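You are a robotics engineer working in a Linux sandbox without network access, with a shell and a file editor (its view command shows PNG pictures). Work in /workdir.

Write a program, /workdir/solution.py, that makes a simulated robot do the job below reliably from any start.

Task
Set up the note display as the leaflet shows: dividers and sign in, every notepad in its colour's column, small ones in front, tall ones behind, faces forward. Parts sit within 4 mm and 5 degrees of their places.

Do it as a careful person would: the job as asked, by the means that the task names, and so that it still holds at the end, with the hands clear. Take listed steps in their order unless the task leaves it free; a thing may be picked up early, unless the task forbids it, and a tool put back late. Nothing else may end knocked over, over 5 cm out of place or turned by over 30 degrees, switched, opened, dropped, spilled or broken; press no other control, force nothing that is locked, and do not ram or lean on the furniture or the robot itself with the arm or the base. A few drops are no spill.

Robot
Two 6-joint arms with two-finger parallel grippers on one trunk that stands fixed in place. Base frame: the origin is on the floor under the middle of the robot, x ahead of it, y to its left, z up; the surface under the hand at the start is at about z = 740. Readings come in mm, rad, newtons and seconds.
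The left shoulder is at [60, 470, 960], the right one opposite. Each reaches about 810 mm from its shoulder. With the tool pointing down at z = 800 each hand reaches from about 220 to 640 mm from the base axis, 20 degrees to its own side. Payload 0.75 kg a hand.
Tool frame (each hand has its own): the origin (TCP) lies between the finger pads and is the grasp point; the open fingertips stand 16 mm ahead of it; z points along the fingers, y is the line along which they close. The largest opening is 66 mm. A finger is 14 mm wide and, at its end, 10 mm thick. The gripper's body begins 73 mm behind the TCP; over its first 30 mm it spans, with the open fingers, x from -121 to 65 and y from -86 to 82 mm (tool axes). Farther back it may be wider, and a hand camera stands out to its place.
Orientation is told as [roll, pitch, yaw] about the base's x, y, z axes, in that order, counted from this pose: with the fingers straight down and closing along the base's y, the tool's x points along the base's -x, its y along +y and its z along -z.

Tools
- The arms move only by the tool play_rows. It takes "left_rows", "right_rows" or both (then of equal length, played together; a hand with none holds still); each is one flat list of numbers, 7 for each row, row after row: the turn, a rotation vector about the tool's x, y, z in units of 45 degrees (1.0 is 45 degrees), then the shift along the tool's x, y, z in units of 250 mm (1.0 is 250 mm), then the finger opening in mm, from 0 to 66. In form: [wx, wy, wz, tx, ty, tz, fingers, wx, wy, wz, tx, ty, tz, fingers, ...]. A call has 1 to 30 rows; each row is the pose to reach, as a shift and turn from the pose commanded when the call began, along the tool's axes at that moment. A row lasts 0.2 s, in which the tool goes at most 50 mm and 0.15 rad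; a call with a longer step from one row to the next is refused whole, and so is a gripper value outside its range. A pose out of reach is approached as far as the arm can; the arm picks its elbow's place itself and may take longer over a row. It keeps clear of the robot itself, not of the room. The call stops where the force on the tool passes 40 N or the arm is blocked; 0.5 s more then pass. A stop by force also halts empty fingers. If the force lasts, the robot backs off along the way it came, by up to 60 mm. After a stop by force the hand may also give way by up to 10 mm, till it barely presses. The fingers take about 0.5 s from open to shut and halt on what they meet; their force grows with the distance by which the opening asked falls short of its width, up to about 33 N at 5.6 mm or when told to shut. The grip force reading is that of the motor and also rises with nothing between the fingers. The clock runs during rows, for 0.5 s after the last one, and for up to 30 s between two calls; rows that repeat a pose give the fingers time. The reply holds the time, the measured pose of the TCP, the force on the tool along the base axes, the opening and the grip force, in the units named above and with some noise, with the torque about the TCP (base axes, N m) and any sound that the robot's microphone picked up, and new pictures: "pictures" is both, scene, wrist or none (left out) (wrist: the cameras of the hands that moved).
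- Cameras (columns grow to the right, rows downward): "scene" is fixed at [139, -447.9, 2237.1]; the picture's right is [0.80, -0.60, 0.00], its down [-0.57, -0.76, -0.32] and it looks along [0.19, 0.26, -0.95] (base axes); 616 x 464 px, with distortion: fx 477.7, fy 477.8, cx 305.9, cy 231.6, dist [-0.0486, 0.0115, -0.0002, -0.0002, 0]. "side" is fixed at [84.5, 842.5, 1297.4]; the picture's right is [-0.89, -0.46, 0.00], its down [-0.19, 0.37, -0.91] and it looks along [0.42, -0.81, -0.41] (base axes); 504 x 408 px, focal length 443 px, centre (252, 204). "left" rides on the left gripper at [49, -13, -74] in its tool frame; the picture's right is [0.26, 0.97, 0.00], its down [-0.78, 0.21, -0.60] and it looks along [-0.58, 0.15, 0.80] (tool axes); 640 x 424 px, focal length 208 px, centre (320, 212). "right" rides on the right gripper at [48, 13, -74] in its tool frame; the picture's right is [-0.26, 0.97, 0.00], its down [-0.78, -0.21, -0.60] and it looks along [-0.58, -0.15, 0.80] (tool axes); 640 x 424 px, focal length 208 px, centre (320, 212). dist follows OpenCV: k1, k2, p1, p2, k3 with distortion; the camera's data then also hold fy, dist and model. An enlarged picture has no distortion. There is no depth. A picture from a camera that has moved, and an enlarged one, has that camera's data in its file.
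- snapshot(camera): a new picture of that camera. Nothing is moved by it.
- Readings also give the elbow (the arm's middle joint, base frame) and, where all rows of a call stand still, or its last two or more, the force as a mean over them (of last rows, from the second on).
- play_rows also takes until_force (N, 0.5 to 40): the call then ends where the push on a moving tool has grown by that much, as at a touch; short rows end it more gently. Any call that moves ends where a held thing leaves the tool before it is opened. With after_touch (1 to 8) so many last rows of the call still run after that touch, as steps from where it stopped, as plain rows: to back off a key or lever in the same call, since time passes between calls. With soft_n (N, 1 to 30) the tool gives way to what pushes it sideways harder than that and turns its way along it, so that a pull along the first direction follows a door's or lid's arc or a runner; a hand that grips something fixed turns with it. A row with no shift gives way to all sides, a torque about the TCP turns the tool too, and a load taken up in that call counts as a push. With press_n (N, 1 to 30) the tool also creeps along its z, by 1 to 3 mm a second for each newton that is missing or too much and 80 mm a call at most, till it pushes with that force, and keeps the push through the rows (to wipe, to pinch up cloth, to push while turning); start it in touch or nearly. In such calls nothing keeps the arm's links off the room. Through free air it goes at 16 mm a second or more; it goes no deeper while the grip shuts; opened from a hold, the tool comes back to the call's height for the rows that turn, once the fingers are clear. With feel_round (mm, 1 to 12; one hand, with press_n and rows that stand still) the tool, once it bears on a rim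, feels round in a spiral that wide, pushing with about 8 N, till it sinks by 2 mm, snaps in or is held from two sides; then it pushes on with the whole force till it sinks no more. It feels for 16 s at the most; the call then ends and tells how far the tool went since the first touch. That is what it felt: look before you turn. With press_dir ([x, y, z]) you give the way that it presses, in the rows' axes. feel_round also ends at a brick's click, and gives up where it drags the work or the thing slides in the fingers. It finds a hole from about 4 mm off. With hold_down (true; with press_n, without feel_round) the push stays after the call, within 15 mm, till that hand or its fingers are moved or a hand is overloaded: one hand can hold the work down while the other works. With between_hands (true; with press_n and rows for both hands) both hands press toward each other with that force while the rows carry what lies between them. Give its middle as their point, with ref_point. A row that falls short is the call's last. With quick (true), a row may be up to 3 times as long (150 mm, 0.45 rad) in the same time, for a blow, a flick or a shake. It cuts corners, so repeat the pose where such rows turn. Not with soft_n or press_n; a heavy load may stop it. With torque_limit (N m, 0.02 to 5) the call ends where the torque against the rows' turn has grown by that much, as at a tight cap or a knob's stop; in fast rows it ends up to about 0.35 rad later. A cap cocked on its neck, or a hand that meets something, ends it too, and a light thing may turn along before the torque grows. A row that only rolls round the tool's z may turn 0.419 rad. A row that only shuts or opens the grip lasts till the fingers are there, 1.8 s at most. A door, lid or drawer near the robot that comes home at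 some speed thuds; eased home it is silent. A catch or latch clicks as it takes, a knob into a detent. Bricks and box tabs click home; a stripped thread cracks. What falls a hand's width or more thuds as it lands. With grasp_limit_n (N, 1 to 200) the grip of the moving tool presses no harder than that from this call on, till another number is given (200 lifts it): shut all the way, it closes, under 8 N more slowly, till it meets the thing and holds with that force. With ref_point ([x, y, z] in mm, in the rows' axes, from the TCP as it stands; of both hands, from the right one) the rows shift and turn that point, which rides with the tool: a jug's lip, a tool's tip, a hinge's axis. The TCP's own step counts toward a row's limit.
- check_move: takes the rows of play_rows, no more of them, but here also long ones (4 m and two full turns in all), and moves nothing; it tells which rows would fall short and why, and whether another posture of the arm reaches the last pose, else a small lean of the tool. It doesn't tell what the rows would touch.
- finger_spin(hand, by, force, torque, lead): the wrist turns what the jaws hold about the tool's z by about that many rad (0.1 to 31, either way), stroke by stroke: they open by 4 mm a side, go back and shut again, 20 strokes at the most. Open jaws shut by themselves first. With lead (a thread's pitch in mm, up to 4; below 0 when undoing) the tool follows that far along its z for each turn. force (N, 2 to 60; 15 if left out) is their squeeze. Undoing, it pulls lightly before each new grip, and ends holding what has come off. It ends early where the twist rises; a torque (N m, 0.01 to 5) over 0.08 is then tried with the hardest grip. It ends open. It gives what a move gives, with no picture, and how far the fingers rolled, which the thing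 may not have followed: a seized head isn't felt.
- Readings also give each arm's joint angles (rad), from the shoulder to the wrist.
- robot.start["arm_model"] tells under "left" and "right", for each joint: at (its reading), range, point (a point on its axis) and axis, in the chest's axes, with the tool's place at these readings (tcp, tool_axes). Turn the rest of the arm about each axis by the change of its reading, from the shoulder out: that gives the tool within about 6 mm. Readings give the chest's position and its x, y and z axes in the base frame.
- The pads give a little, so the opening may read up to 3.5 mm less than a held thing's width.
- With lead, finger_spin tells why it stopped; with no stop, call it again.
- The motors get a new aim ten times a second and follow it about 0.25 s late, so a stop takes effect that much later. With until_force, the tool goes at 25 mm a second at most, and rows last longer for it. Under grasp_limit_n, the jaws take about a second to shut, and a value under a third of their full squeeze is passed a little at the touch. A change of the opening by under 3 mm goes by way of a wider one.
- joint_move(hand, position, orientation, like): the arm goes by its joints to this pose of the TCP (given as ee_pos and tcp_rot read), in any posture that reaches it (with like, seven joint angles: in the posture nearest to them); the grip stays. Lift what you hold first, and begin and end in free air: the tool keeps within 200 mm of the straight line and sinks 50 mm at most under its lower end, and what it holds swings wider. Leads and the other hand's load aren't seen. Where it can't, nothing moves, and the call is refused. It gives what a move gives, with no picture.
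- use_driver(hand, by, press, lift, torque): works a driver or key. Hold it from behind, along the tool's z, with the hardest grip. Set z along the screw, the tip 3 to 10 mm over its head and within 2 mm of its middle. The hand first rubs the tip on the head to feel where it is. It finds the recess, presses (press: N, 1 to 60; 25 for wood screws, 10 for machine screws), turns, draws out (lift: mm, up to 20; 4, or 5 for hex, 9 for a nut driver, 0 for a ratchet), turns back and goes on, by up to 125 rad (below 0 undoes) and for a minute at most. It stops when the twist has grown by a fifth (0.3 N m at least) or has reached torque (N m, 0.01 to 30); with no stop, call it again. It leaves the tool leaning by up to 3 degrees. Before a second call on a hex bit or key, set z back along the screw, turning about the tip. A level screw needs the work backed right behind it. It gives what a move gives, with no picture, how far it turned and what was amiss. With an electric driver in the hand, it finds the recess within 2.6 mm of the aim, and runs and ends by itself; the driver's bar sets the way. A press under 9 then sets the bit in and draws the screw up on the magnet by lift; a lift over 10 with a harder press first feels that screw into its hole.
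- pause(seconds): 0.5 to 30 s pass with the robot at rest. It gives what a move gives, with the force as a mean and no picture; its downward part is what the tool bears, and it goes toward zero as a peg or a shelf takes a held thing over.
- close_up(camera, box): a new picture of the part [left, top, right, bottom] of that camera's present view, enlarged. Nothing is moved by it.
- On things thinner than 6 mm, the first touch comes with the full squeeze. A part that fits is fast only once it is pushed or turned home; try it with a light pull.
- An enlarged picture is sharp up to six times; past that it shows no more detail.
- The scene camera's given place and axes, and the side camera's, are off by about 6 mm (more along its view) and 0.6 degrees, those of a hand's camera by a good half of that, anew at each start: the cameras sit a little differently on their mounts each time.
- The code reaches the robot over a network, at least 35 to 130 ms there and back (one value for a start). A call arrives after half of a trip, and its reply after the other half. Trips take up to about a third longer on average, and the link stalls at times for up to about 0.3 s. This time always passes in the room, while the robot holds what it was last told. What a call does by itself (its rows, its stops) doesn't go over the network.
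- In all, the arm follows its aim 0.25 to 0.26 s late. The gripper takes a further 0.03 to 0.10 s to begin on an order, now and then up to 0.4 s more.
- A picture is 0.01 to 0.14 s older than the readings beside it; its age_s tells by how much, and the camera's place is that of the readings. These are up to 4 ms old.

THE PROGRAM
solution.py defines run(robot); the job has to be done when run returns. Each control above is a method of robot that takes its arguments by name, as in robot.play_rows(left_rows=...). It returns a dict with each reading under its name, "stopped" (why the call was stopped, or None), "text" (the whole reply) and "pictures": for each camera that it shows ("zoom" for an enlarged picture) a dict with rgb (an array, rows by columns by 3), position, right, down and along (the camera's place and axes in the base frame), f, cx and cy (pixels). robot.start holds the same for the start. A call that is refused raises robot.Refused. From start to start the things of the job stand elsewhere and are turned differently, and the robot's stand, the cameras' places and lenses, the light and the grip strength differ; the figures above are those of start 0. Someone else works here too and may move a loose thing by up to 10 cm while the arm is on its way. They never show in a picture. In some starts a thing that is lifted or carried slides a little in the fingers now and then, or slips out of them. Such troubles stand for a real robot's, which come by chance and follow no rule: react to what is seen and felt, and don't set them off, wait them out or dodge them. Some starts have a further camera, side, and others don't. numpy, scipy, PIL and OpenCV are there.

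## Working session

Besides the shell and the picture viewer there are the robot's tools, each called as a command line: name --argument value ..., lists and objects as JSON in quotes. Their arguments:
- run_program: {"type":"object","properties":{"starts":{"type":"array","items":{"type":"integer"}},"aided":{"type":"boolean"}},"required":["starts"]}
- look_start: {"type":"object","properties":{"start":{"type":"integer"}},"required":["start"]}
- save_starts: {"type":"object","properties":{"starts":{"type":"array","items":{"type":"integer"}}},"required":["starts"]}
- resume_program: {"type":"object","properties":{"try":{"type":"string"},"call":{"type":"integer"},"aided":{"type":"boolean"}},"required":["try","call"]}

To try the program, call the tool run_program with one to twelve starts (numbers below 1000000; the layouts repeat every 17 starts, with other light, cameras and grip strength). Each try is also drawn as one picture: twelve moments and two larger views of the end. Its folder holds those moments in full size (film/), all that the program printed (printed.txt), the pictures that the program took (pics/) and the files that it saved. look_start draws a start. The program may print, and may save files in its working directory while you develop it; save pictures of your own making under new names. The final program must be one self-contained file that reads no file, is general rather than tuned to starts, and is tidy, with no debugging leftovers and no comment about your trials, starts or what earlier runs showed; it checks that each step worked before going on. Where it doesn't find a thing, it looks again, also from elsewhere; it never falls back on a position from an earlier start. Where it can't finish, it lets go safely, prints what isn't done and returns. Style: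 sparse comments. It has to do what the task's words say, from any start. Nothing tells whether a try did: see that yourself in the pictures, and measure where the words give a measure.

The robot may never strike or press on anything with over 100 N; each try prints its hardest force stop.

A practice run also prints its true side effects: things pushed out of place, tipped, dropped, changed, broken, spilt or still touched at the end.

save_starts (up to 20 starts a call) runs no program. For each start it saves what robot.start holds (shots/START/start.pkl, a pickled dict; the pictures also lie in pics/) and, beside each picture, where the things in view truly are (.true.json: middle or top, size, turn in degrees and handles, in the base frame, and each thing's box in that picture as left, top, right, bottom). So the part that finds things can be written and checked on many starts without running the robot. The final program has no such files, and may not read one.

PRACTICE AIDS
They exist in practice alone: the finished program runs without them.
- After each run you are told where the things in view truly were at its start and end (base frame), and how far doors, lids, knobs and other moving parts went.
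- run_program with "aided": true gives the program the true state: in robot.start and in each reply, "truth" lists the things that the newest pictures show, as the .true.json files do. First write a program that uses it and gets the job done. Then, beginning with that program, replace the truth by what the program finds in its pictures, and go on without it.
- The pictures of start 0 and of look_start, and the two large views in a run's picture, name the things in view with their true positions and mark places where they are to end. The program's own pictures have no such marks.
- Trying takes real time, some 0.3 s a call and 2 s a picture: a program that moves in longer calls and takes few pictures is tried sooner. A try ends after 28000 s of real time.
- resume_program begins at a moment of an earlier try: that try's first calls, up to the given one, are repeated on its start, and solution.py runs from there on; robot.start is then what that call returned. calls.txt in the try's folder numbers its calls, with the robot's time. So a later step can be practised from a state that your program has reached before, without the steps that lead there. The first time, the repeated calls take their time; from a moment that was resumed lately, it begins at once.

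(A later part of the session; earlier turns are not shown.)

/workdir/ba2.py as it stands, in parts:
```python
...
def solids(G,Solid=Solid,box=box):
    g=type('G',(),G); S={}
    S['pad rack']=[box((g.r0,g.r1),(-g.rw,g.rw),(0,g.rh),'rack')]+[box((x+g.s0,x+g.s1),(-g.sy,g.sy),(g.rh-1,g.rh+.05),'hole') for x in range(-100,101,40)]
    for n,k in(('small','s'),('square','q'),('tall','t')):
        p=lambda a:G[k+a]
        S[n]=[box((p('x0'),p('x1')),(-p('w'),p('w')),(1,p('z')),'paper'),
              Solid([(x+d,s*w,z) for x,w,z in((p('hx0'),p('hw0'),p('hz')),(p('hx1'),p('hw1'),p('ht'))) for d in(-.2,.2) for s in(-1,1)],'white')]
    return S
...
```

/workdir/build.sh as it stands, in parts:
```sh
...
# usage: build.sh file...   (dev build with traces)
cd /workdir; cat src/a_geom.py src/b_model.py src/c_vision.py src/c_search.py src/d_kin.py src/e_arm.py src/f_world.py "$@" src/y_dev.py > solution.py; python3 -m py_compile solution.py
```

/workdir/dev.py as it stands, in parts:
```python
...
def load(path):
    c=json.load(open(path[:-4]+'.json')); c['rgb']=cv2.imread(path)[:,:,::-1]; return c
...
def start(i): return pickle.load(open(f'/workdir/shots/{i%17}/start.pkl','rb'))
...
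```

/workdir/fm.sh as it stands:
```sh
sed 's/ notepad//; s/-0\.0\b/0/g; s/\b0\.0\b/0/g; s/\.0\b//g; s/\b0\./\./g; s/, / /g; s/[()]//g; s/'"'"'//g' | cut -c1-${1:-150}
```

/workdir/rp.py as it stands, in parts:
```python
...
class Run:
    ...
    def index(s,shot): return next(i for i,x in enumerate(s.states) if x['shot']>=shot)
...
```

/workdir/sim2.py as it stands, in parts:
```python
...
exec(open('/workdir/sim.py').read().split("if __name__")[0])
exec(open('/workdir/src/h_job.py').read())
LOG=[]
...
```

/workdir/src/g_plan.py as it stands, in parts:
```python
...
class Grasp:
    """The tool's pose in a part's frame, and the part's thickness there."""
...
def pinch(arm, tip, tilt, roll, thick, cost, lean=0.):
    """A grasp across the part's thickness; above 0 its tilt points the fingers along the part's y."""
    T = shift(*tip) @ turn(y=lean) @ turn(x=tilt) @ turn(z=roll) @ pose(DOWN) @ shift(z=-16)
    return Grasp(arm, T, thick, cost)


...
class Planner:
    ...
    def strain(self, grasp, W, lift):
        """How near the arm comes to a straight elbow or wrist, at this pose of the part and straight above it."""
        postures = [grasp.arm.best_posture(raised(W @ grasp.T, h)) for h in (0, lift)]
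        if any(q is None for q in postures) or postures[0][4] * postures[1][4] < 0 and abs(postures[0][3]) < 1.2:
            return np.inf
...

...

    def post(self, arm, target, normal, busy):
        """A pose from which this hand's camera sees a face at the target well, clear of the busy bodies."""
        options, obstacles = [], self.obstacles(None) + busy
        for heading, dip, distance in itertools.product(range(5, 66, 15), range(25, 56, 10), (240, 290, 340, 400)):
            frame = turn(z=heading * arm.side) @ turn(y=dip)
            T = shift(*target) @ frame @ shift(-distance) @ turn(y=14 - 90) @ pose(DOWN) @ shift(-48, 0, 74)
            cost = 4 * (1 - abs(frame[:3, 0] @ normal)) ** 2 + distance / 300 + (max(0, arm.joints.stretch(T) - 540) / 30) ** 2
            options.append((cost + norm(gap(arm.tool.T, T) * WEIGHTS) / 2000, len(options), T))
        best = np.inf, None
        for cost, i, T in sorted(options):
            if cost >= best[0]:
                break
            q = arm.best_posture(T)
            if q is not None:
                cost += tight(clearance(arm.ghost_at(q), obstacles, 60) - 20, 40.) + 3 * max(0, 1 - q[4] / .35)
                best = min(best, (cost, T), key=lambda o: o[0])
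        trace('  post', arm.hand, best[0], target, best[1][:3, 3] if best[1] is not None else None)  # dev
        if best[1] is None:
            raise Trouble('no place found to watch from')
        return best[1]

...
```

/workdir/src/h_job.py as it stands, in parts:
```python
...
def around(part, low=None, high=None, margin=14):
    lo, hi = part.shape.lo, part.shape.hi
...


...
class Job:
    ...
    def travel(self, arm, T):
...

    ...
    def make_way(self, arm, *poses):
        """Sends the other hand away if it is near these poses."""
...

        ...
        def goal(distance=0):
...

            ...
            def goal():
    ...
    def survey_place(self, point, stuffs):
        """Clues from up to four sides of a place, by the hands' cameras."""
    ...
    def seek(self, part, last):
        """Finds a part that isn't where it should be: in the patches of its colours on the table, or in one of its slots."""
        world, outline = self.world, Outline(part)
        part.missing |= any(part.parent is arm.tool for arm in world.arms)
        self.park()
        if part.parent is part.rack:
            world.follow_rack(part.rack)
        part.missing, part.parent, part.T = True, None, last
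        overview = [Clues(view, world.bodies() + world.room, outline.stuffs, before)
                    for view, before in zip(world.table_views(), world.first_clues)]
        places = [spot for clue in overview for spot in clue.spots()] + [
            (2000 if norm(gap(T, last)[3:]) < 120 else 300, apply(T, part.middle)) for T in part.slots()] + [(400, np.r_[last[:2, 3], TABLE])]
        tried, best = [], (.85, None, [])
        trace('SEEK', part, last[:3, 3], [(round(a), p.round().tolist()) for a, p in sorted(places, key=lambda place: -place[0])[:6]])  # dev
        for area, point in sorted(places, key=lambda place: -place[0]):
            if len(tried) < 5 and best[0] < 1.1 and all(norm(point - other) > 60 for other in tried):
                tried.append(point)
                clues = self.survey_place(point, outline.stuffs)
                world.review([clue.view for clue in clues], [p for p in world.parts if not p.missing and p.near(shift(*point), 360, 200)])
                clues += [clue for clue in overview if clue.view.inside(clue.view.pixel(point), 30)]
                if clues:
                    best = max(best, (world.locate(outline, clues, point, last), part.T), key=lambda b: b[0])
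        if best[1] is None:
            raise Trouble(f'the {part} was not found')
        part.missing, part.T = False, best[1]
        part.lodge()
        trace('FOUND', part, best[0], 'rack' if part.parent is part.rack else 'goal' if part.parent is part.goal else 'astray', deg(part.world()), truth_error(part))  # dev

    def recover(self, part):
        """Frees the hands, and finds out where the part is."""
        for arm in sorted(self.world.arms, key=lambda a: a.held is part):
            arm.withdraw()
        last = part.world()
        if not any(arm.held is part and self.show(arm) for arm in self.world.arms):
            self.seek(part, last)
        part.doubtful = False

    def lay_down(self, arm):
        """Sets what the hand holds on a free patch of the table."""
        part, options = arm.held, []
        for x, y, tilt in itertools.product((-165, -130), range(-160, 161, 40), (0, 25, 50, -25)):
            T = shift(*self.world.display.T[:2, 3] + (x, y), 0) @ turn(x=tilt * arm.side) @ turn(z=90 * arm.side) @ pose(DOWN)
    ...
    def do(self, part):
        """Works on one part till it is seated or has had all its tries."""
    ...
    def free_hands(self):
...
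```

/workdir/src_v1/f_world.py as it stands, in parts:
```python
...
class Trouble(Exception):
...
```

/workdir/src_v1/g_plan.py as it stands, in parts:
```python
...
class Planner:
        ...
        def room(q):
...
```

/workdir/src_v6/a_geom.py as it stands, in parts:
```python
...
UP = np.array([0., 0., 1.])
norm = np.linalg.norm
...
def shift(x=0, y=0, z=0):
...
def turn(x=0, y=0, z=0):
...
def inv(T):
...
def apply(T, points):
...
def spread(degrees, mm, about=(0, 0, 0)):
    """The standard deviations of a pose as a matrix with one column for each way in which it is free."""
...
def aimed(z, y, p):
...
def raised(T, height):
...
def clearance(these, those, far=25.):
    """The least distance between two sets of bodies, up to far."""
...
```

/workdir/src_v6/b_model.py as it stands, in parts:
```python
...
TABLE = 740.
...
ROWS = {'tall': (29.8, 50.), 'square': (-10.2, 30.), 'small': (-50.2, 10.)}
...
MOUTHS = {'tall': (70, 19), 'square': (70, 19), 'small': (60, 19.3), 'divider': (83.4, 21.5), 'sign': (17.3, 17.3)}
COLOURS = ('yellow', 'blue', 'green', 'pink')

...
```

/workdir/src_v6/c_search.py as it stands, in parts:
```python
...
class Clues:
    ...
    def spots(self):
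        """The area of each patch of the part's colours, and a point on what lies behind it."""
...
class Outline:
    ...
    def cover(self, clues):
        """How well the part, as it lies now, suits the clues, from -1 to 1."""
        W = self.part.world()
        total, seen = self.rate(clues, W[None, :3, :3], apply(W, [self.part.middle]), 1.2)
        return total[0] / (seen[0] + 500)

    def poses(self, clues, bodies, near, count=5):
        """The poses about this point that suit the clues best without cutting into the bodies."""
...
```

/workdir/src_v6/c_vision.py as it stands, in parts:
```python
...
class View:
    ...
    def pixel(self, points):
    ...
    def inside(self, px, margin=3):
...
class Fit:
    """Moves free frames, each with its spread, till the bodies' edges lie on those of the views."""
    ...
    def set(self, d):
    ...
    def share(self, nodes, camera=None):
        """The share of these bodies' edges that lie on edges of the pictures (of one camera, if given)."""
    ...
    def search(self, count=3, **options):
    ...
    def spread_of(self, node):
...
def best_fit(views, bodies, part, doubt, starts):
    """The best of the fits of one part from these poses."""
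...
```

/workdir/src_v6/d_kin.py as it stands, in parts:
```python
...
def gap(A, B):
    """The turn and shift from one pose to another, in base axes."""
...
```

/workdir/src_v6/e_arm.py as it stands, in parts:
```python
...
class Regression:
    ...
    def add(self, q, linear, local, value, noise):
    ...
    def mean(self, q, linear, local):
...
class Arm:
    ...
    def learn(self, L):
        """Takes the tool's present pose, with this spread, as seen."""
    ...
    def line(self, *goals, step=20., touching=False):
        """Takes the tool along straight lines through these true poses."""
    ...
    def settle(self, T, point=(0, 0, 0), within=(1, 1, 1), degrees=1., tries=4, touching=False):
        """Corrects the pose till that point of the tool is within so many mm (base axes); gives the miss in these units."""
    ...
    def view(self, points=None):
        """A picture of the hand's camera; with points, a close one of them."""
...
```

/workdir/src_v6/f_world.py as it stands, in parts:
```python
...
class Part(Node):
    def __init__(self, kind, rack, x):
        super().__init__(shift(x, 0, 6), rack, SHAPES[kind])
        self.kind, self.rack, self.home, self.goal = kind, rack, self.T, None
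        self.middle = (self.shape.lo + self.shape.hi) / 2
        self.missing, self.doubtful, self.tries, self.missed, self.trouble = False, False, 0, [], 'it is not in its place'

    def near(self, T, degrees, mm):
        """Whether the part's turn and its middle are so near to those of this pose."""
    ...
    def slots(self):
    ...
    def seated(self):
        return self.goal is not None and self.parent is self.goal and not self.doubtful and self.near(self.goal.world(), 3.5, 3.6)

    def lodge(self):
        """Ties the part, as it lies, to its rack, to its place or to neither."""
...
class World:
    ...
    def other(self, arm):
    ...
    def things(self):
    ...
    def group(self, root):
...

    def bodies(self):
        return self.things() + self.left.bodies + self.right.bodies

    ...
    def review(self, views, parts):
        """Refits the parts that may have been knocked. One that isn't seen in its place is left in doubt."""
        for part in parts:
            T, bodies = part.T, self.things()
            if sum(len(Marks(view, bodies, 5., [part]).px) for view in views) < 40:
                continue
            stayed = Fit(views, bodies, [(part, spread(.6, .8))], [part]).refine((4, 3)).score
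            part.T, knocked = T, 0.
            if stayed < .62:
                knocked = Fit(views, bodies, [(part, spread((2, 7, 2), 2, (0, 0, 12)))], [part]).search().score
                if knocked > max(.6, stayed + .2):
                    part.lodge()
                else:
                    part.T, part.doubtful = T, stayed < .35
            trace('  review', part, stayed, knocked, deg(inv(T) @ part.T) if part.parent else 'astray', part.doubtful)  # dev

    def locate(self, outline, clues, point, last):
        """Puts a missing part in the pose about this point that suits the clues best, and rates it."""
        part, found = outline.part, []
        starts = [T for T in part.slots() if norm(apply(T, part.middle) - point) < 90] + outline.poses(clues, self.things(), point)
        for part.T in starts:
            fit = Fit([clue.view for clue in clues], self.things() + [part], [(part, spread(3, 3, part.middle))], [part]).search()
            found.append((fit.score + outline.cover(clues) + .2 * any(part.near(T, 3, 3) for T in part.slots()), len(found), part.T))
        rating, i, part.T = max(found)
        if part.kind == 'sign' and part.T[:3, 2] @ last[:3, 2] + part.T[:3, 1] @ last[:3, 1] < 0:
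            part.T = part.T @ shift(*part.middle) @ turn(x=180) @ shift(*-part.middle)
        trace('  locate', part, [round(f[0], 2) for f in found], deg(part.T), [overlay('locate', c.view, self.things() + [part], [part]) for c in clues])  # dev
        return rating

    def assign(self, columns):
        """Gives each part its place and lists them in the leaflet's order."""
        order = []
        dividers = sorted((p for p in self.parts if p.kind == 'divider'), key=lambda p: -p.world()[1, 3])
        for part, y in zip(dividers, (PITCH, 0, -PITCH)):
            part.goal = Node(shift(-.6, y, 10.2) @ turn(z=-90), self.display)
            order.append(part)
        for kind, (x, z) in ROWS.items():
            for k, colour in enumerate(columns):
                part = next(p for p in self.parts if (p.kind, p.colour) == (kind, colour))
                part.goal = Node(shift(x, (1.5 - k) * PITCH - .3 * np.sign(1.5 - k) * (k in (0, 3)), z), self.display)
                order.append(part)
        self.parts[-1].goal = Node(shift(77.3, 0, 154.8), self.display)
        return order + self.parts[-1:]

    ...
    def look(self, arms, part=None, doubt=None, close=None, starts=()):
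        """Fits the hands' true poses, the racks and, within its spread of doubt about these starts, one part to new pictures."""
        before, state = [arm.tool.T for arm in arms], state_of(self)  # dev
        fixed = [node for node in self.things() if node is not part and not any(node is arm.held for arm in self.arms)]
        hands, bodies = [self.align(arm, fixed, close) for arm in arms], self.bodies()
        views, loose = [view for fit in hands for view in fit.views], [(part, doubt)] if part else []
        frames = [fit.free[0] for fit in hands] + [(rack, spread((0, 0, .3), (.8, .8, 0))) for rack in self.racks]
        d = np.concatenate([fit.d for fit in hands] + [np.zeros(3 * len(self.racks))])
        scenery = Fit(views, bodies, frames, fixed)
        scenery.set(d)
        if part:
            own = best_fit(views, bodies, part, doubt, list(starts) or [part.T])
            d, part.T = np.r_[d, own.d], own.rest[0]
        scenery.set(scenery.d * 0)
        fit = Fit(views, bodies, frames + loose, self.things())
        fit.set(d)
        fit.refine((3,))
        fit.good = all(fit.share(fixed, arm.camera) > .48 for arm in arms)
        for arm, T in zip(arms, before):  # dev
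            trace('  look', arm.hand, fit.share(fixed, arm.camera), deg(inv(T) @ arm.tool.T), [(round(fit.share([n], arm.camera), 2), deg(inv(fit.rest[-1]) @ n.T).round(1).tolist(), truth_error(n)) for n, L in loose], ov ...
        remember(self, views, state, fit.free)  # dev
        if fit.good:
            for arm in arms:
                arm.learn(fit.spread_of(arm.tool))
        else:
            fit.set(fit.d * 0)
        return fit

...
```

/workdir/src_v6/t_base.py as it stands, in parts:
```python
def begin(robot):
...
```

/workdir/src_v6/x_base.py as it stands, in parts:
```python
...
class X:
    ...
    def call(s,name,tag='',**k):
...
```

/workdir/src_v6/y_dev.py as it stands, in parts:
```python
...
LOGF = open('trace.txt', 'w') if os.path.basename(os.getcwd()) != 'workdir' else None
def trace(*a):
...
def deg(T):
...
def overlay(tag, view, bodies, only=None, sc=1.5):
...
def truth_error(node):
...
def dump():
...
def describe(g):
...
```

```bash
cd /workdir && cp -r src src_v7 && python3 - <<'E'
import re
def sub(f, a, b, n=1):
    s=open(f).read(); assert s.count(a)>=1, (f,a); open(f,'w').write(s.replace(a,b) if n==0 else s.replace(a,b,n))
f='src/f_world.py'
sub(f,"self.near(self.goal.world(), 3.5, 3.6)","self.near(self.goal.world(), 4.6, 3.7)")
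sub(f,"""        self.missing, self.doubtful, self.tries, self.missed, self.trouble = False, False, 0, [], 'it is not in its place'
""","""        self.missing, self.doubtful, self.tries, self.missed, self.trouble = False, False, 0, [], 'it is not in its place'
        self.sighted = None
""")
old=open(f).read()
a=old.index("    def locate(self"); b=old.index("    def assign(self")
new='''    def locate(self, outline, clues, point, last):
        """Rates the poses of a missing part about this point, and gives the best with its rating."""
        part, views, others = outline.part, [clue.view for clue in clues], self.things()
        keep('locate', self, outline, clues, point, last)  # dev

        def rated(T):
            part.T = T
            fit = Fit(views, others + [part], [(part, spread(3, 3, part.middle))], [part]).search()
            hits = np.concatenate([[]] + [hit for marks, hit in fit.hits])
            likely = .2 * any(part.near(T, 3, 3) for T in part.slots()) - .05 * norm(gap(last, part.T)[:3])
            sunk = max(0, -2 - clearance([part], others[:5] + self.room[:1], 0))
            trace('    rated', len(hits), hits.mean() if len(hits) else 0, outline.cover(clues), likely, sunk, deg(part.T))  # dev
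            return hits.sum() / (len(hits) + 60) + outline.cover(clues) + likely - sunk / 10, part.T

        starts = [T for T in part.slots() if norm(apply(T, part.middle) - point) < 90] + outline.poses(clues, others, point)
        best = max(map(rated, starts), key=lambda r: r[0])
        centre = part.shape.solids[0].points.mean(0)
        twins = [best[1] @ shift(*centre) @ turn(*angles) @ shift(*-centre) for angles in SYMMETRIES.get(part.kind, ())]
        rating, part.T = max([best] + [rated(T) for T in twins], key=lambda r: r[0])
        trace('  locate', part, rating, deg(part.T), [overlay('locate', c.view, self.things() + [part], [part]) for c in clues])  # dev
        return rating, part.T

'''
open(f,'w').write(old[:a]+new+old[b:])
sub(f,"""            for arm in arms:
                arm.learn(fit.spread_of(arm.tool))
""","""            for arm in arms:
                arm.learn(fit.spread_of(arm.tool))
            if part and fit.share([part]) > .6:
                part.sighted = part.world()
""")
sub(f,"""                knocked = Fit(views, bodies, [(part, spread((2, 7, 2), 2, (0, 0, 12)))], [part]).search().score
""","""                leaning = [T @ shift(z=9) @ turn(y=angle) @ shift(z=-9) for angle in (-14, 0, 14)]
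                knocked = best_fit(views, bodies, part, spread((2, 4, 2), 2, (0, 0, 12)), leaning).score
""")
sub('src/b_model.py',"COLOURS = ","""# The turns that leave a part's main plate as it is.
HALF_TURNS = [(180, 0, 0), (0, 180, 0), (0, 0, 180)]
SYMMETRIES = {'tall': HALF_TURNS, 'square': HALF_TURNS + [(90, 0, 0), (-90, 0, 0)], 'small': HALF_TURNS, 'sign': HALF_TURNS}
COLOURS = """)
sub('src/c_search.py',"return total[0] / (seen[0] + 500)","return total[0] / (seen[0] + 300 * len(clues))")

f='src/h_job.py'
old=open(f).read()
a=old.index("        places = [spot for clue"); b=old.index("    def recover(self")
new='''        way = np.linspace(*(apply(T, part.middle) for T in (part.slots()[0] if part.sighted is None else part.sighted, last)), 20)
        places = [spot for clue in overview for spot in clue.spots()] + [(3000, apply(T, part.middle)) for T in part.slots()]
        places = [(area / (1 + (norm((way - point)[:, :2], axis=1).min() / 90) ** 2), point)
                  for area, point in places + [(300, np.r_[end[:2], TABLE]) for end in way[::19]]]
        tried, best = [], (.75, None, [])
        trace('SEEK', part, way[0], last[:3, 3], [(round(a), p.round().tolist()) for a, p in sorted(places, key=lambda place: -place[0])[:6]])  # dev
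        for weight, point in sorted(places, key=lambda place: -place[0]):
            if len(tried) < 6 and best[0] < 1.3 - .1 * len(tried) and all(norm(point - other) > 60 for other in tried):
                tried.append(point)
                clues = self.survey_place(point, outline.stuffs)
                views = [clue.view for clue in clues]
                world.review(views, world.parts_near(point))
                clues += [clue for clue in overview if clue.view.inside(clue.view.pixel(point), 30)]
                if views:
                    best = max(best, (*world.locate(outline, clues, point, last), views), key=lambda b: b[0])
        if best[1] is None:
            raise Trouble(f'the {part} was not found')
        part.missing, part.T, part.sighted = False, best[1], best[1]
        part.lodge()
        world.review(best[2], [other for other in world.parts_near(best[1][:3, 3]) if other is not part])
        trace('FOUND', part, best[0], 'rack' if part.parent is part.rack else 'goal' if part.parent is part.goal else 'astray', deg(part.world()), truth_error(part))  # dev
        keep('found', self, part)  # dev

    def prop_up(self, part):
        """Pushes a pad that leans on its neighbour, and that neighbour, toward upright with the shut fingers."""
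        push, length = self.planner.push(part)
        arm, T, way = push.arm, part.world() @ push.T, push.exit
        trace('PUSH', part, describe(push), length)  # dev
        self.make_way(arm, T, arm.tool.T)
        arm.grip = 1.
        self.travel(arm, raised(T, 45))
        arm.retreat = arm.tool.T
        if not self.world.look([arm], close=around(part)).good:
            raise Trouble(f'the {part} is not in sight')
        arm.line(T, step=10)
        arm.settle(T, (0, 0, 16), (2, 3, 1.5), 2, 3, touching=True)
        arm.line(shift(*way * length) @ T, step=3, touching=True)
        arm.retreat = shift(*way * (length - 4) + 50 * UP) @ T

'''
open(f,'w').write(old[:a]+new+old[b:])
sub(f,"""            self.seek(part, last)
        part.doubtful = False
""","""            self.seek(part, last)
            if self.world.prop_of(part):
                self.prop_up(part)
                self.free_hands()
                self.seek(part, part.world())
        part.doubtful = False
""")
sub('src/f_world.py',"    def bodies(self):","""    def parts_near(self, point):
        return [part for part in self.parts if not part.missing and part.near(shift(*point), 360, 200)]

    def prop_of(self, part):
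        \"\"\"The pad of its own size that a pad leans on, if any: their headers then leave no room for a finger.\"\"\"
        W = part.world()
        if part.kind in ROWS and .3 < abs(W[2, 0]) < .8 and W[2, 2] > .55:
            lean = W[:2, 2] / norm(W[:2, 2])
            return next((other for other in self.parts_near(W[:3, 3]) if other.kind == part.kind and other is not part
                         and norm((other.world() - W)[:2, 3] - 40 * lean) < 22), None)

    def bodies(self):""")
sub('src/g_plan.py',"    def post(self, arm","""    def push(self, part):
        \"\"\"Where shut fingers start to push a leaning pad's upper edge toward its foot, and how far they go.\"\"\"
        W, options = part.world(), []
        top = apply(W, (0, 0, part.shape.hi[2]))
        way = (W[:3, 3] - top) * [1, 1, 0]
        length, way = norm(way) - 6, way / norm(way)
        frame = inv(W) @ aimed(UP, np.cross(UP, way * np.sign(way[0])), top - 23 * way - 9 * UP)
        for arm, tilt in itertools.product(self.world.arms, range(0, 51, 10)):
            push = Grasp(arm, frame @ pinch(arm, (0, 0, 0), arm.side * tilt, arm.side * 90, 0, 0).T, 0)
            push.exit = way
            cost = self.cost(push, part, W, 45, 1) + tilt / 60
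            if np.isfinite(cost):
                options.append((cost + max(self.strain(push, shift(*way * d) @ W, 45) for d in (0, length)), len(options), push))
        if not options or not np.isfinite(min(options)[0]):
            raise Trouble(f'the {part} leans on its neighbour, out of reach')
        return min(options)[2], length

    def post(self, arm""")
open('src/y_dev.py','a').write('''
KEPT = [0]
def keep(tag, *objects):
    if LOGF is None or not globals().get('KEEP'): return
    import sys, types
    mod = sys.modules.setdefault('solution', types.ModuleType('solution'))
    for k, v in list(globals().items()):
        if isinstance(v, type) and v.__module__ in (__name__, 'solution'): setattr(mod, k, v); v.__module__ = 'solution'
    class P(pickle.Pickler):
        def persistent_id(self, o): return 'robot' if type(o).__name__ in ('Spy', 'Butter') or isinstance(o, BaseException) else None
    KEPT[0] += 1; os.makedirs('keep', exist_ok=True)
    for o in objects:
        for c in o if isinstance(o, list) else []: c.view._gaps = None
    try: P(open('keep/%02d_%s.pkl' % (KEPT[0], tag), 'wb')).dump(objects)
    except Exception as e: trace('KEEPFAIL', repr(e))
def fetch(name):
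    class U(pickle.Unpickler):
        def persistent_load(self, p): return None
    return U(open(name, 'rb')).load()
''')
E
cat > src/t_drop3.py <<'E'


KEEP = True


class Butter:
    """Opens the fingers for a moment once a held part has risen so far."""
    def __init__(self, robot): self._r, self.height, self.job = robot, None, None
    def __getattr__(self, name): return getattr(self._r, name)
    def play_rows(self, **k):
        for arm in self.job.world.arms if self.job and self.height is not None else ():
            key = arm.hand + '_rows'
            if key in k and arm.held is not None:
                rows = np.reshape(k[key], (-1, 7)).copy()
                went = rows[:, 3:6] * 250 @ arm.command[:3, :3].T + arm.command[:3, 3] - arm.read[:3, 3] + arm.held.world()[:3, 3] - self.origin
                far = norm(went, axis=1) > self.height
                if far.any():
                    i = int(np.argmax(far))
                    rows = np.vstack([rows] + [rows[-1:]] * max(0, i + 3 - len(rows)))
                    if len(rows) <= 30:
                        rows[i:i + 2, 6] = arm.opening + 9
                        k[key] = rows.ravel().tolist(); self.height = None
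                        trace('DROPPED', arm.held, went[i])
        return self._r.play_rows(**k)


def run(robot):
    global TRIES
    TRIES = 4
    butter = Butter(robot)
    job, world, order = begin(butter)
    butter.job = job
    rng = np.random.default_rng(int(abs(robot.start['pictures']['scene']['position'][0]) * 1000) + SEED)
    try:
        for part in order[3:15]:
            butter.height, butter.origin = rng.uniform(*HEIGHTS) if rng.uniform() < SHARE else None, part.world()[:3, 3]
            if butter.height: trace('CASE', part, butter.height)
            job.do(part)
            if part.tries > 1: trace('RESULT', part, part.seated(), part.tries)
    except Trouble as t:
        trace('STOPPED', t)
    dump()


SEED, SHARE, HEIGHTS = 0, .6, (25, 110)
E
./build.sh src/g_plan.py src/h_job.py src/t_base.py src/t_drop3.py && python3 chk.py
```

```text
unused globals {'fetch', 'pad_shape', 'true_of', 'T00', 'KEEP', 'run', 'fell'}
unused methods {'__str__', 'persistent_id', 'persistent_load', '__getattr__'}
unread attrs {'source'}
```

```bash
cd /workdir && sed -i 's/length, way = norm(way) - 6, way \/ norm(way)/length, way = norm(way) - 30 + .2 * (top[2] - TABLE), way \/ norm(way)/' src/g_plan.py && ./build.sh src/g_plan.py src/h_job.py src/t_base.py src/t_drop3.py && grep -n 'norm(way) - 30' solution.py | wc -l
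```

```text
1
```

run_program --starts '[1,5,8]' --aided true

```text
start 1: the program ran to its end; ended at 4624 s after 2960 calls; force stops 7, the hardest at 53 N; side effects: none; picture: runs/037_start1/film.png
truly, at the start (base frame, mm): small bagged notepad middle [313.0, 113.0, 784.0], turned -90.0 degrees; small bagged notepad middle [353.0, 113.0, 784.0], turned -90.0 degrees; square bagged notepad middle [393.0, 112.0, 796.0], turned -90.0 degrees; square bagged notepad middle [433.0, 112.0, 796.0], turned -90.0 degrees; tall bagged notepad middle [473.0, 112.0, 812.0], turned -90.0 degrees; tall bagged notepad middle [513.0, 112.0, 812.0], turned -90.0 degrees; small bagged notepad middle [357.0, -400.0, 784.0], turned -86.0 degrees; small bagged notepad middle [397.0, -397.0, 784.0], turned -86.0 degrees; square bagged notepad middle [437.0, -394.0, 796.0], turned -86.0 degrees; square bagged notepad middle [477.0, -391.0, 796.0], turned -86.0 degrees; tall bagged notepad middle [517.0, -388.0, 812.0], turned -86.0 degrees; tall bagged notepad middle [557.0, -385.0, 812.0], turned -86.0 degrees; display divider middle [414.0, -493.0, 805.0], turned -94.0 degrees; display divider middle [412.0, -523.0, 805.0], turned -94.0 degrees; display divider middle [409.0, -553.0, 805.0], turned -94.0 degrees; header sign middle [445.0, 240.0, 788.0], turned -3.0 degrees
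truly, at the end (base frame, mm): small bagged notepad middle [310.0, -271.0, 778.0], turned -91.0 degrees; small bagged notepad middle [360.0, 89.0, 784.0], turned -85.0 degrees; square bagged notepad middle [201.0, 125.0, 51.0], turned 66.0 degrees; square bagged notepad middle [529.0, 101.0, 769.0], turned -85.0 degrees; tall bagged notepad middle [506.0, -96.0, 856.0], turned -90.0 degrees; tall bagged notepad middle [505.0, -272.0, 856.0], turned -90.0 degrees; small bagged notepad middle [344.0, -401.0, 784.0], turned -87.0 degrees; small bagged notepad middle [379.0, -398.0, 784.0], turned -86.0 degrees; square bagged notepad middle [396.0, -396.0, 800.0], turned -86.0 degrees; square bagged notepad middle [463.0, -392.0, 796.0], turned -86.0 degrees; tall bagged notepad middle [379.0, -232.0, 772.0], turned -89.0 degrees; tall bagged notepad middle [533.0, -389.0, 812.0], turned -86.0 degrees; display divider middle [414.0, -493.0, 805.0], turned -94.0 degrees; display divider middle [412.0, -523.0, 805.0], turned -94.0 degrees; display divider middle [409.0, -553.0, 805.0], turned -94.0 degrees; header sign middle [445.0, 240.0, 788.0], turned -3.0 degrees

start 5: the program ran to its end; ended at 3734 s after 2598 calls; force stops 0; side effects: none; picture: runs/037_start5/film.png
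truly, at the start (base frame, mm): small bagged notepad middle [279.0, 129.0, 784.0], turned -89.0 degrees; small bagged notepad middle [319.0, 130.0, 784.0], turned -89.0 degrees; square bagged notepad middle [359.0, 131.0, 796.0], turned -89.0 degrees; square bagged notepad middle [399.0, 131.0, 796.0], turned -89.0 degrees; tall bagged notepad middle [439.0, 132.0, 812.0], turned -89.0 degrees; tall bagged notepad middle [479.0, 132.0, 812.0], turned -89.0 degrees; small bagged notepad middle [299.0, -403.0, 784.0], turned -87.0 degrees; small bagged notepad middle [339.0, -401.0, 784.0], turned -87.0 degrees; square bagged notepad middle [378.0, -399.0, 796.0], turned -87.0 degrees; square bagged notepad middle [418.0, -397.0, 796.0], turned -87.0 degrees; tall bagged notepad middle [458.0, -396.0, 812.0], turned -87.0 degrees; tall bagged notepad middle [498.0, -394.0, 812.0], turned -87.0 degrees; display divider middle [446.0, -534.0, 805.0], turned -99.0 degrees; display divider middle [441.0, -564.0, 805.0], turned -99.0 degrees; display divider middle [437.0, -594.0, 805.0], turned -99.0 degrees; header sign middle [378.0, 242.0, 788.0], turned 1.0 degrees
truly, at the end (base frame, mm): small bagged notepad middle [283.0, 129.0, 784.0], turned -90.0 degrees; small bagged notepad middle [375.0, -89.0, 788.0], turned -90.0 degrees; square bagged notepad middle [304.0, 33.0, 800.0], turned -97.0 degrees; square bagged notepad middle [417.0, -8.0, 820.0], turned -90.0 degrees; tall bagged notepad middle [456.0, -96.0, 856.0], turned -90.0 degrees; tall bagged notepad middle [456.0, -271.0, 856.0], turned -90.0 degrees; small bagged notepad middle [252.0, -406.0, 756.0], turned -87.0 degrees; small bagged notepad middle [335.0, -403.0, 784.0], turned -87.0 degrees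; square bagged notepad middle [246.0, -152.0, 745.0], turned -85.0 degrees; square bagged notepad middle [417.0, -96.0, 820.0], turned -90.0 degrees; tall bagged notepad middle [456.0, -183.0, 856.0], turned -90.0 degrees; tall bagged notepad middle [454.0, -7.0, 856.0], turned -90.0 degrees; display divider middle [446.0, -534.0, 805.0], turned -99.0 degrees; display divider middle [441.0, -564.0, 805.0], turned -99.0 degrees; display divider middle [437.0, -594.0, 805.0], turned -99.0 degrees; header sign middle [378.0, 242.0, 788.0], turned 1.0 degrees

start 8: the program ran to its end; ended at 3101 s after 2390 calls; force stops 0; side effects: none; picture: runs/037_start8/film.png
truly, at the start (base frame, mm): small bagged notepad middle [349.0, 182.0, 784.0], turned -91.0 degrees; small bagged notepad middle [389.0, 181.0, 784.0], turned -91.0 degrees; square bagged notepad middle [429.0, 181.0, 796.0], turned -91.0 degrees; square bagged notepad middle [469.0, 181.0, 796.0], turned -91.0 degrees; tall bagged notepad middle [509.0, 180.0, 812.0], turned -91.0 degrees; tall bagged notepad middle [549.0, 180.0, 812.0], turned -91.0 degrees; small bagged notepad middle [405.0, -335.0, 784.0], turned -94.0 degrees; small bagged notepad middle [445.0, -338.0, 784.0], turned -94.0 degrees; square bagged notepad middle [485.0, -341.0, 796.0], turned -94.0 degrees; square bagged notepad middle [525.0, -344.0, 796.0], turned -94.0 degrees; tall bagged notepad middle [565.0, -347.0, 812.0], turned -94.0 degrees; tall bagged notepad middle [605.0, -350.0, 812.0], turned -94.0 degrees; display divider middle [522.0, -451.0, 805.0], turned -86.0 degrees; display divider middle [524.0, -481.0, 805.0], turned -86.0 degrees; display divider middle [526.0, -511.0,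 805.0], turned -86.0 degrees; header sign middle [478.0, 323.0, 788.0], turned 4.0 degrees
truly, at the end (base frame, mm): small bagged notepad middle [349.0, 181.0, 784.0], turned -91.0 degrees; small bagged notepad middle [475.0, -39.0, 788.0], turned -90.0 degrees; square bagged notepad middle [514.0, -135.0, 820.0], turned -90.0 degrees; square bagged notepad middle [517.0, 43.0, 820.0], turned -90.0 degrees; tall bagged notepad middle [320.0, 67.0, 745.0], turned -90.0 degrees; tall bagged notepad middle [557.0, -222.0, 856.0], turned -90.0 degrees; small bagged notepad middle [477.0, 40.0, 788.0], turned -90.0 degrees; small bagged notepad middle [446.0, -339.0, 784.0], turned -94.0 degrees; square bagged notepad middle [517.0, -220.0, 820.0], turned -90.0 degrees; square bagged notepad middle [334.0, 26.0, 755.0], turned -97.0 degrees; tall bagged notepad middle [555.0, -134.0, 856.0], turned -90.0 degrees; tall bagged notepad middle [554.0, 44.0, 856.0], turned -90.0 degrees; display divider middle [522.0, -451.0, 805.0], turned -86.0 degrees; display divider middle [524.0, -481.0, 805.0], turned -86.0 degrees; display divider middle [526.0, -511.0, 805.0], turned -86.0 degrees; header sign middle [478.0, 323.0, 788.0], turned 4.0 degrees
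```

```bash
cd /workdir; cat > dv.sh <<'E'
#!/bin/bash
for d in runs/$1_start*; do echo "== ${d:5}"; grep -E '^(CASE|DROPPED|TROUBLE|FOUND|RESULT|STOPPED|MISSED|PUSH)' $d/trace.txt | sed -E 's/TROUBLE the [a-z]+ [a-z]+ notepad/T:/; s/TROUBLE (the )?/T: /; s/ \[\(.*call.*//; s/^FOUND [a-z]+ [a-z]+ notepad/F/; s/^DROPPED [a-z ]*/D/; s/stopped in row.*hand: .*//; s/^PUSH.*/PUSH/; s/^MISSED [a-z ]*([0-9.]+).*/MISSED \1/; s/T: fingers did not.*//; s/T\[.*\]//; s/^RESULT [a-z]+ [a-z]+ notepad/=/; s/astray //' | python3 -c "
import sys,re
for l in sys.stdin: print(re.sub(r'\[[^]]*\]',lambda m:'['+' '.join(str(round(float(x))) for x in m.group(0)[1:-1].split(','))+']',l.rstrip()).replace(' notepad',''))" | awk '{k=$0; if($1=="F"){$2=""; k=$0}; if(k!=a && k!=b) print (k==$0&&$1!="F"?$0:$0); b=a; a=k}' | tr '\n' ';' | sed 's/CASE/\n/g; s/ in the fingers//g; s/no grasp found for the [a-z ]*/no grasp/g; s/T: slipped;//g'; echo; done
E
./dv.sh 037
```

```text
== 037_start1

 yellow tall 96.95;D[10 -2 115];T: was not found;= False 4;
 blue tall 68.09;D[4 -6 69];T: has slid;= True 2;
 green tall 59.57;MISSED 7.4;;T: was not found;F  [16 1 -175 522 -381 762];MISSED 0.0;;T: was not found;= False 4;
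 yellow square 103.66;D[2 -4 106];T: has slid;T: is not seen in the hand;= False 4;MISSED 0.0;;F  rack [0 0 4 484 -385 746];MISSED 0.0;;F  rack [0 0 4 484 -384 746];MISSED 0.3;;F  rack [0 0 4 484 -384 746];MISSED 0.3;;= False 4;
 green square 107.28;D[-2 -9 118];F  [1 -9 4 520 -381 771] T?;T: has slid;T: does not go in;= False 4;
 pink square 90.68;D[9 0 96];T: was not found;= False 4;
 yellow small 63.51;D[-11 -1 64];F  [0 90 0 461 120 768] T?;MISSED 0.1;;F  [0 90 0 490 117 769] T?;STOPPED left stopped in row 1 (left hand): the force on the tool passed its limit at 40 N (the readings;MISSED 33.6;;F  [0 90 0 492 116 769] T?;MISSED 0.0;;= False 4;
 blue small 28.24;MISSED 0.0;;T: was not found;= False 4;F  [-4 6 -3 349 -243 742] T?;STOPPED right stopped in row 2 (right hand): the force on the tool passed its limit at 47 N (the reading;STOPPED right stopped in row 2 (right hand): the force on the tool passed its limit at 53 N (the reading;STOPPED right stopped in row 7 (right hand): the force on the tool passed its limit at 44 N (the reading;STOPPED right stopped in row 4 (right hand): the force on the tool passed its limit at 47 N (the reading;STOPPED right stopped in row 7 (right hand): the force on the tool passed its limit at 43 N (the reading;MISSED 0.0;;F  [0 -116 0 408 -240 779] T?;STOPPED right stopped in row 1 (right hand): the force on the tool passed its limit at 40 N (the reading;MISSED 0.0;;F  [-51 -88 -91 376 -278 762] T?;T: no grasp;F  [-56 -91 -88 376 -278 763] T?;= False 4;T: has slid;T: does not go in;= False 4;
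== 037_start5

 yellow tall 42.23;D[6 2 42];F  [0 0 2 494 -398 760];T: has slid;= True 3;
 green tall 70.0;D[5 1 79];F  [0 0 2 453 -400 760];T: has slid;= True 3;
 pink tall 81.97;D[5 -9 90];F  [0 0 0 479 127 761];T: has slid;= True 3;
 yellow square 44.9;D[5 -1 47];F  rack [0 0 0 403 128 746];= True 2;
 blue square 78.75;D[11 2 78];F  [1 -35 2 415 -401 759];PUSH;F  rack [0 0 2 414 -401 746];= True 2;
 pink square 32.0;D[3 1 37];T: was not found;= False 4;
 yellow small 107.89;D[7 0 120];F  [2 -119 1 280 -406 774];T: no grasp;= False 4;
 green small 51.27;D[6 2 52];F  [0 0 0 413 -187 795] T?;T: has slid;T: does not go in;= False 4;
 pink small 80.48;D[2 4 81];T: was not found;F  [0 11 2 373 -402 771] T?;T: does not go in;= False 4;
== 037_start8

 blue tall 96.31;D[7 -6 110];T: was not found;= False 4;
 green tall 84.24;D[6 2 90];F  [0 0 -4 564 -344 761];T: has slid;= True 3;= True 2;
 blue square 35.86;D[8 -1 43];F  [0 0 -1 509 182 771] T?;T: does not go in;= False 4;
 pink square 104.11;D[15 37 114];F  [2 -41 -5 489 -327 765];= True 2;
 yellow small 104.6;D[-9 1 112];F  [0 0 -4 397 -343 764];= True 2;
 blue small 36.53;D[8 -4 36];T: has slid;= True 2;
 green small 64.85;D[6 1 66];T: was not found;F  [0 0 -4 522 -339 771] T?;T: does not go in;T: has slid;= False 4;
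 pink small 63.2;D[6 -8 76];T: is not seen in the hand;F  [128 -1 126 280 73 746] T?;MISSED 0.0;;= False 4;
```

```bash
cd /workdir && for s in 1 5 8; do grep clock runs/037_start$s/trace.txt | tail -1; du -sh runs/037_start$s; done; nproc; df -h . | tail -1; grep -E '^(SEEK|  locate|    rated|FOUND|CASE)' runs/037_start1/trace.txt | ./fm.sh 170 | head -24; echo; grep -E '^(SEEK|  locate|    rated|FOUND|CASE)' runs/037_start8/trace.txt | ./fm.sh 170 | head -13
```

```text
clock 4623.5 cpu 1431.27 call 2960
6.1G	runs/037_start1
clock 3733.6 cpu 953.9 call 2596
4.5G	runs/037_start5
clock 3100.7 cpu 701.69 call 2390
2.8G	runs/037_start8
2
/dev/vda        252G   21G   61G  26% /
CASE yellow tall 96.95
SEEK yellow tall [567.4 -378.3 862.1] [502.8 -.8 880] [2997 [565 -378 813] 2980 [511 -1 857] 2861 [538 -391 790] 1834 [536 -375 797] 741 [621 -399 740] 515 [620 -394 740]
    rated 719 .26 -.59 0 8.76 [.4 3.1 2.4 559 -376.9 743.1]
    rated 787 .49 -.05 -.03 0 [-10.2 -30.2 5 551.2 -394.6 795.5]
    rated 640 .5 -.04 -.03 0 [-2.5 -32.1 3.9 559.1 -385.3 780.6]
    rated 508 .71 -.14 -.03 4.81 [.8 -28.9 4.1 566.7 -379.7 758]
    rated 726 .48 -.09 -.16 0 [173.5 11.5 44.9 492.2 -382.9 897]
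    rated 685 .5 -.14 -.03 0 [-10.9 -30.5 3.4 562 -387.8 773.7]
    rated 616 .58 -.17 -.16 1.4 [-172.2 -7.6 -43.3 503.7 -386.2 874.6]
    rated 452 .58 -.32 -.13 9.63 [-5 150.1 .4 504.1 -382.7 869]
    rated 793 .5 -.39 -.15 0 [48.1 -5.1 -169.8 560.8 -385.1 776.2]
  locate yellow tall .39 [-2.5 -32.1 3.9 559.1 -385.3 780.6] [26 27 28 29 30]
    rated 1073 .27 -.81 -.01 7.25 [-3.8 -9.4 -3.7 520.2 -1.2 788.2]
    rated 5 .82 0 -.09 2.53 [-97.5 -15.2 -1.3 574.9 -87.6 855.1]
    rated 11 .8 -.06 -.09 2.49 [-98.6 -8.8 3.1 569.2 -88.9 859.7]
    rated 4 .8 -.15 -.15 2.46 [-16.4 140.9 105.6 570.3 -94 867.5]
    rated 33 .78 -.78 -.15 1.79 [-176.1 -2.2 -6 552.9 -9 904.7]
    rated 12 .76 -.12 -.15 1.84 [-166.8 -11 -9.1 558.2 -32.4 892.2]
    rated 3 .81 -.1 -.07 2.44 [81.8 .2 7.8 557.4 11.8 844]
    rated 7 .86 -.08 -.15 2.29 [.1 112.8 -131.1 557.5 12.2 843.5]
    rated 26 .65 -.24 -.16 1.88 [-3.2 134.3 119.7 566.7 -90 858.3]
  locate yellow tall -.27 [-98.6 -8.8 3.1 569.2 -88.9 859.7] [39 40 41 42 43 44]
    rated 336 .34 -.34 -.12 2.53 [-2.2 114.5 -83.8 511.1 -354.4 808.5]
    rated 409 .19 -.23 -.06 3.18 [-43.3 -52.6 27.1 607.9 -411.3 778.7]

CASE blue tall 96.31
SEEK blue tall [509.6 182.9 857.7] [422.4 -15.7 874.9] [2998 [508 185 813] 2250 [490 188 763] 2245 [491 187 763] 971 [554 -41 857] 300 [510 183 740] 300 [423 -16 740]]
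    rated 911 .78 .47 -.01 7.56 [-.1 -7.8 -.6 508.5 184.1 747]
    rated 965 .51 .37 -.01 1.34 [0 -7.3 -.4 506.4 184.4 759.6]
    rated 483 .76 .45 -.16 11.95 [179.5 -.9 12.2 494.6 184.3 848.7]
    rated 480 .72 .14 -.15 12.31 [.8 172.1 -.1 494.6 184.3 848.7]
    rated 874 .48 -.04 -.16 .25 [-14.2 .1 178.8 508 184.3 760.8]
  locate blue tall .71 [0 -7.3 -.4 506.4 184.4 759.6] [49 50 51 52 53 54]
    rated 1028 .26 -.77 0 .74 [-.9 -.2 -1.9 549.7 -36.5 795.8]
    rated 35 .74 -.38 -.07 1.41 [-84.6 -2.5 .4 602.9 -114.4 858.2]
    rated 61 .69 -.21 -.1 2.1 [-116.7 -2.5 -.6 605.3 -112.3 874.1]
    rated 51 .61 -.27 -.16 .62 [-2.2 125.9 126.7 604.8 -116.5 848.3]
    rated 50 .63 -.02 -.08 2.5 [-93.8 .2 .8 603.7 -121.4 868.4]
```

```bash
cd /workdir && python3 - <<'E'
import re
for s in (1,5,8):
    print('==',s)
    L=open(f'runs/037_start{s}/trace.txt').read().split('\n')
    k=0; rows=[]; seen=set(); show=False
    for l in L:
        if l.startswith('SEEK'):
            name=' '.join(l.split()[1:3]); show=name not in seen; seen.add(name)
            if show: print('SEEK',name)
        if l.startswith('    rated'):
            v=[float(x) for x in re.findall(r'-?[\d.]+',l)]
            n,m,c,lk,sk=v[:5]; rows.append((round(n*m/(n+60)+c+lk,2),int(n),m,c,sk,[round(x) for x in v[5:]]))
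        if l.startswith('  locate'):
            k+=1
            if show and max(rows)[0]>.3: print('  ',k,*max(rows))
            rows=[]
        if l.startswith('FOUND'): k+=1
E
```

```text
== 1
SEEK yellow tall
   1 0.46 508 0.71 -0.14 4.81 [1, -29, 4, 567, -380, 758]
SEEK green tall
   13 0.88 799 0.81 0.13 7.77 [0, -11, 4, 524, -381, 747]
   15 0.88 473 0.68 0.44 5.96 [-170, -7, -54, 504, -383, 849]
SEEK blue square
   25 1.63 585 0.83 0.68 7.95 [0, 0, 4, 484, -385, 746]
   26 1.52 708 0.83 0.55 7.83 [0, 0, 4, 484, -384, 746]
   27 0.65 622 0.73 -0.02 0.0 [0, 0, 0, 512, -89, 815]
SEEK green square
   39 0.95 802 0.71 0.32 2.63 [6, -37, 2, 398, 122, 764]
   43 0.93 633 0.54 0.45 0.0 [0, -10, 4, 518, -382, 781]
SEEK pink square
   45 0.67 400 0.81 -0.03 0.0 [0, 1, 0, 512, -265, 792]
   46 0.73 592 0.62 0.2 2.94 [1, -38, 4, 436, -388, 760]
   47 0.42 672 0.53 0.09 0.0 [14, 0, 179, 344, -241, 773]
   50 0.72 810 0.68 0.12 2.64 [6, -37, 1, 398, 122, 764]
SEEK yellow small
   61 1.34 573 0.83 0.39 8.22 [0, 0, 3, 352, -395, 746]
   63 1.28 696 0.63 0.78 0.0 [0, 90, 0, 461, 120, 768]
SEEK blue small
   69 1.18 647 0.8 0.46 9.14 [0, 0, 6, 365, 95, 746]
   70 0.92 510 0.57 0.42 5.51 [0, 0, 6, 365, 94, 755]
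   72 0.32 342 0.41 0.11 0.0 [-1, -168, 0, 364, -242, 816]
   73 0.39 595 0.29 0.25 5.19 [-19, -153, 5, 431, -371, 825]
   74 0.36 523 0.45 -0.03 0.0 [-5, -2, 5, 568, 83, 773]
SEEK green small
   87 1.04 546 0.7 0.41 8.38 [0, -9, 4, 393, -392, 747]
   88 0.67 325 0.5 0.33 0.0 [-89, -4, -3, 354, -265, 804]
   89 0.86 524 0.34 0.57 0.0 [-4, 6, -3, 349, -243, 742]
== 5
SEEK yellow tall
   1 1.44 784 0.8 0.5 8.31 [0, 0, 2, 494, -398, 746]
   2 1.36 483 0.79 0.46 8.12 [0, 0, 2, 494, -398, 746]
SEEK green tall
   5 1.63 827 0.81 0.67 8.83 [0, 0, 2, 454, -400, 746]
   7 0.4 511 0.3 0.21 6.61 [-95, 9, -21, 512, -450, 780]
   8 1.6 672 0.81 0.66 8.89 [0, 0, 2, 454, -400, 746]
SEEK pink tall
   10 1.29 934 0.78 0.36 8.99 [0, 0, 0, 479, 127, 746]
   11 1.16 606 0.79 0.24 9.04 [0, 0, 0, 480, 127, 746]
   13 1.26 798 0.79 0.33 8.97 [0, 0, 0, 479, 127, 746]
SEEK yellow square
   16 1.59 613 0.81 0.65 7.78 [0, 0, 0, 403, 128, 746]
   17 1.46 728 0.8 0.52 7.62 [0, 0, 0, 403, 128, 746]
   18 0.64 329 0.78 -0.02 0.0 [0, 2, 0, 453, -11, 796]
SEEK blue square
   22 1.37 423 0.8 0.7 3.92 [1, -35, 2, 415, -401, 759]
SEEK pink square
   34 1.45 781 0.81 0.7 7.64 [0, 11, 2, 368, -403, 747]
   35 0.58 419 0.7 -0.02 0.0 [0, 1, 0, 450, -275, 814]
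   37 0.44 699 0.37 0.16 0.0 [2, -51, -1, 528, 141, 810]
   39 0.49 103 0.64 0.25 0.0 [-133, 3, -117, 408, 141, 892]
SEEK yellow small
   52 0.92 603 0.36 0.69 0.0 [2, -119, 1, 280, -406, 773]
   53 1.29 923 0.67 0.76 0.0 [2, -119, 1, 280, -406, 774]
SEEK green small
   61 1.5 570 0.8 0.58 8.67 [0, 0, 2, 330, -405, 746]
   62 0.76 656 0.84 -0.01 0.0 [0, 0, 0, 413, -187, 795]
   63 1.51 672 0.82 0.56 8.69 [0, 0, 2, 330, -405, 746]
   66 0.35 598 0.33 0.11 0.0 [8, -63, 4, 476, 154, 820]
SEEK pink small
   68 1.58 606 0.81 0.64 9.26 [0, 0, -1, 283, 127, 746]
   70 1.54 648 0.82 0.59 8.53 [0, 0, 0, 283, 127, 746]
   73 0.48 865 0.25 0.29 3.2 [-46, 9, 13, 376, -409, 785]
== 8
SEEK blue tall
   1 1.19 911 0.78 0.47 7.56 [0, -8, -1, 508, 184, 747]
   3 1.24 805 0.8 0.51 7.6 [0, -8, 0, 509, 184, 747]
SEEK green tall
   13 1.66 851 0.82 0.69 9.03 [0, 0, -5, 564, -344, 746]
   14 0.32 160 0.77 -0.24 0.27 [0, 2, 0, 600, -136, 780]
   15 1.56 721 0.81 0.61 9.06 [0, 0, -4, 564, -344, 746]
SEEK blue square
   17 1.65 614 0.83 0.69 7.53 [0, 0, -5, 523, -339, 746]
   19 1.2 861 0.65 0.59 0.0 [0, 0, -1, 509, 182, 771]
SEEK pink square
   21 1.28 847 0.76 0.6 0.35 [2, -41, -5, 489, -327, 765]
SEEK yellow small
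   23 1.15 846 0.78 0.42 0.0 [0, 0, -4, 397, -343, 764]
   24 0.44 181 0.76 -0.05 0.0 [-90, 2, -1, 514, 8, 808]
SEEK green small
   26 1.6 655 0.82 0.65 8.57 [0, 0, -4, 444, -335, 746]
   27 0.56 264 0.72 -0.03 0.0 [1, 2, 0, 511, -130, 771]
   28 1.57 761 0.82 0.61 8.27 [0, 0, -4, 444, -334, 746]
   30 0.38 585 0.38 0.06 0.0 [-7, -16, -3, 600, 198, 795]
SEEK pink small
   39 0.99 813 0.32 0.78 0.0 [-3, -102, 7, 380, 66, 757]
   40 1.55 668 0.8 0.62 8.31 [0, 0, 0, 347, 186, 746]
   41 0.52 382 0.81 -0.02 0.0 [180, 0, 0, 514, -216, 848]
   42 1.04 861 0.49 0.74 0.0 [128, -1, 126, 280, 73, 746]
```

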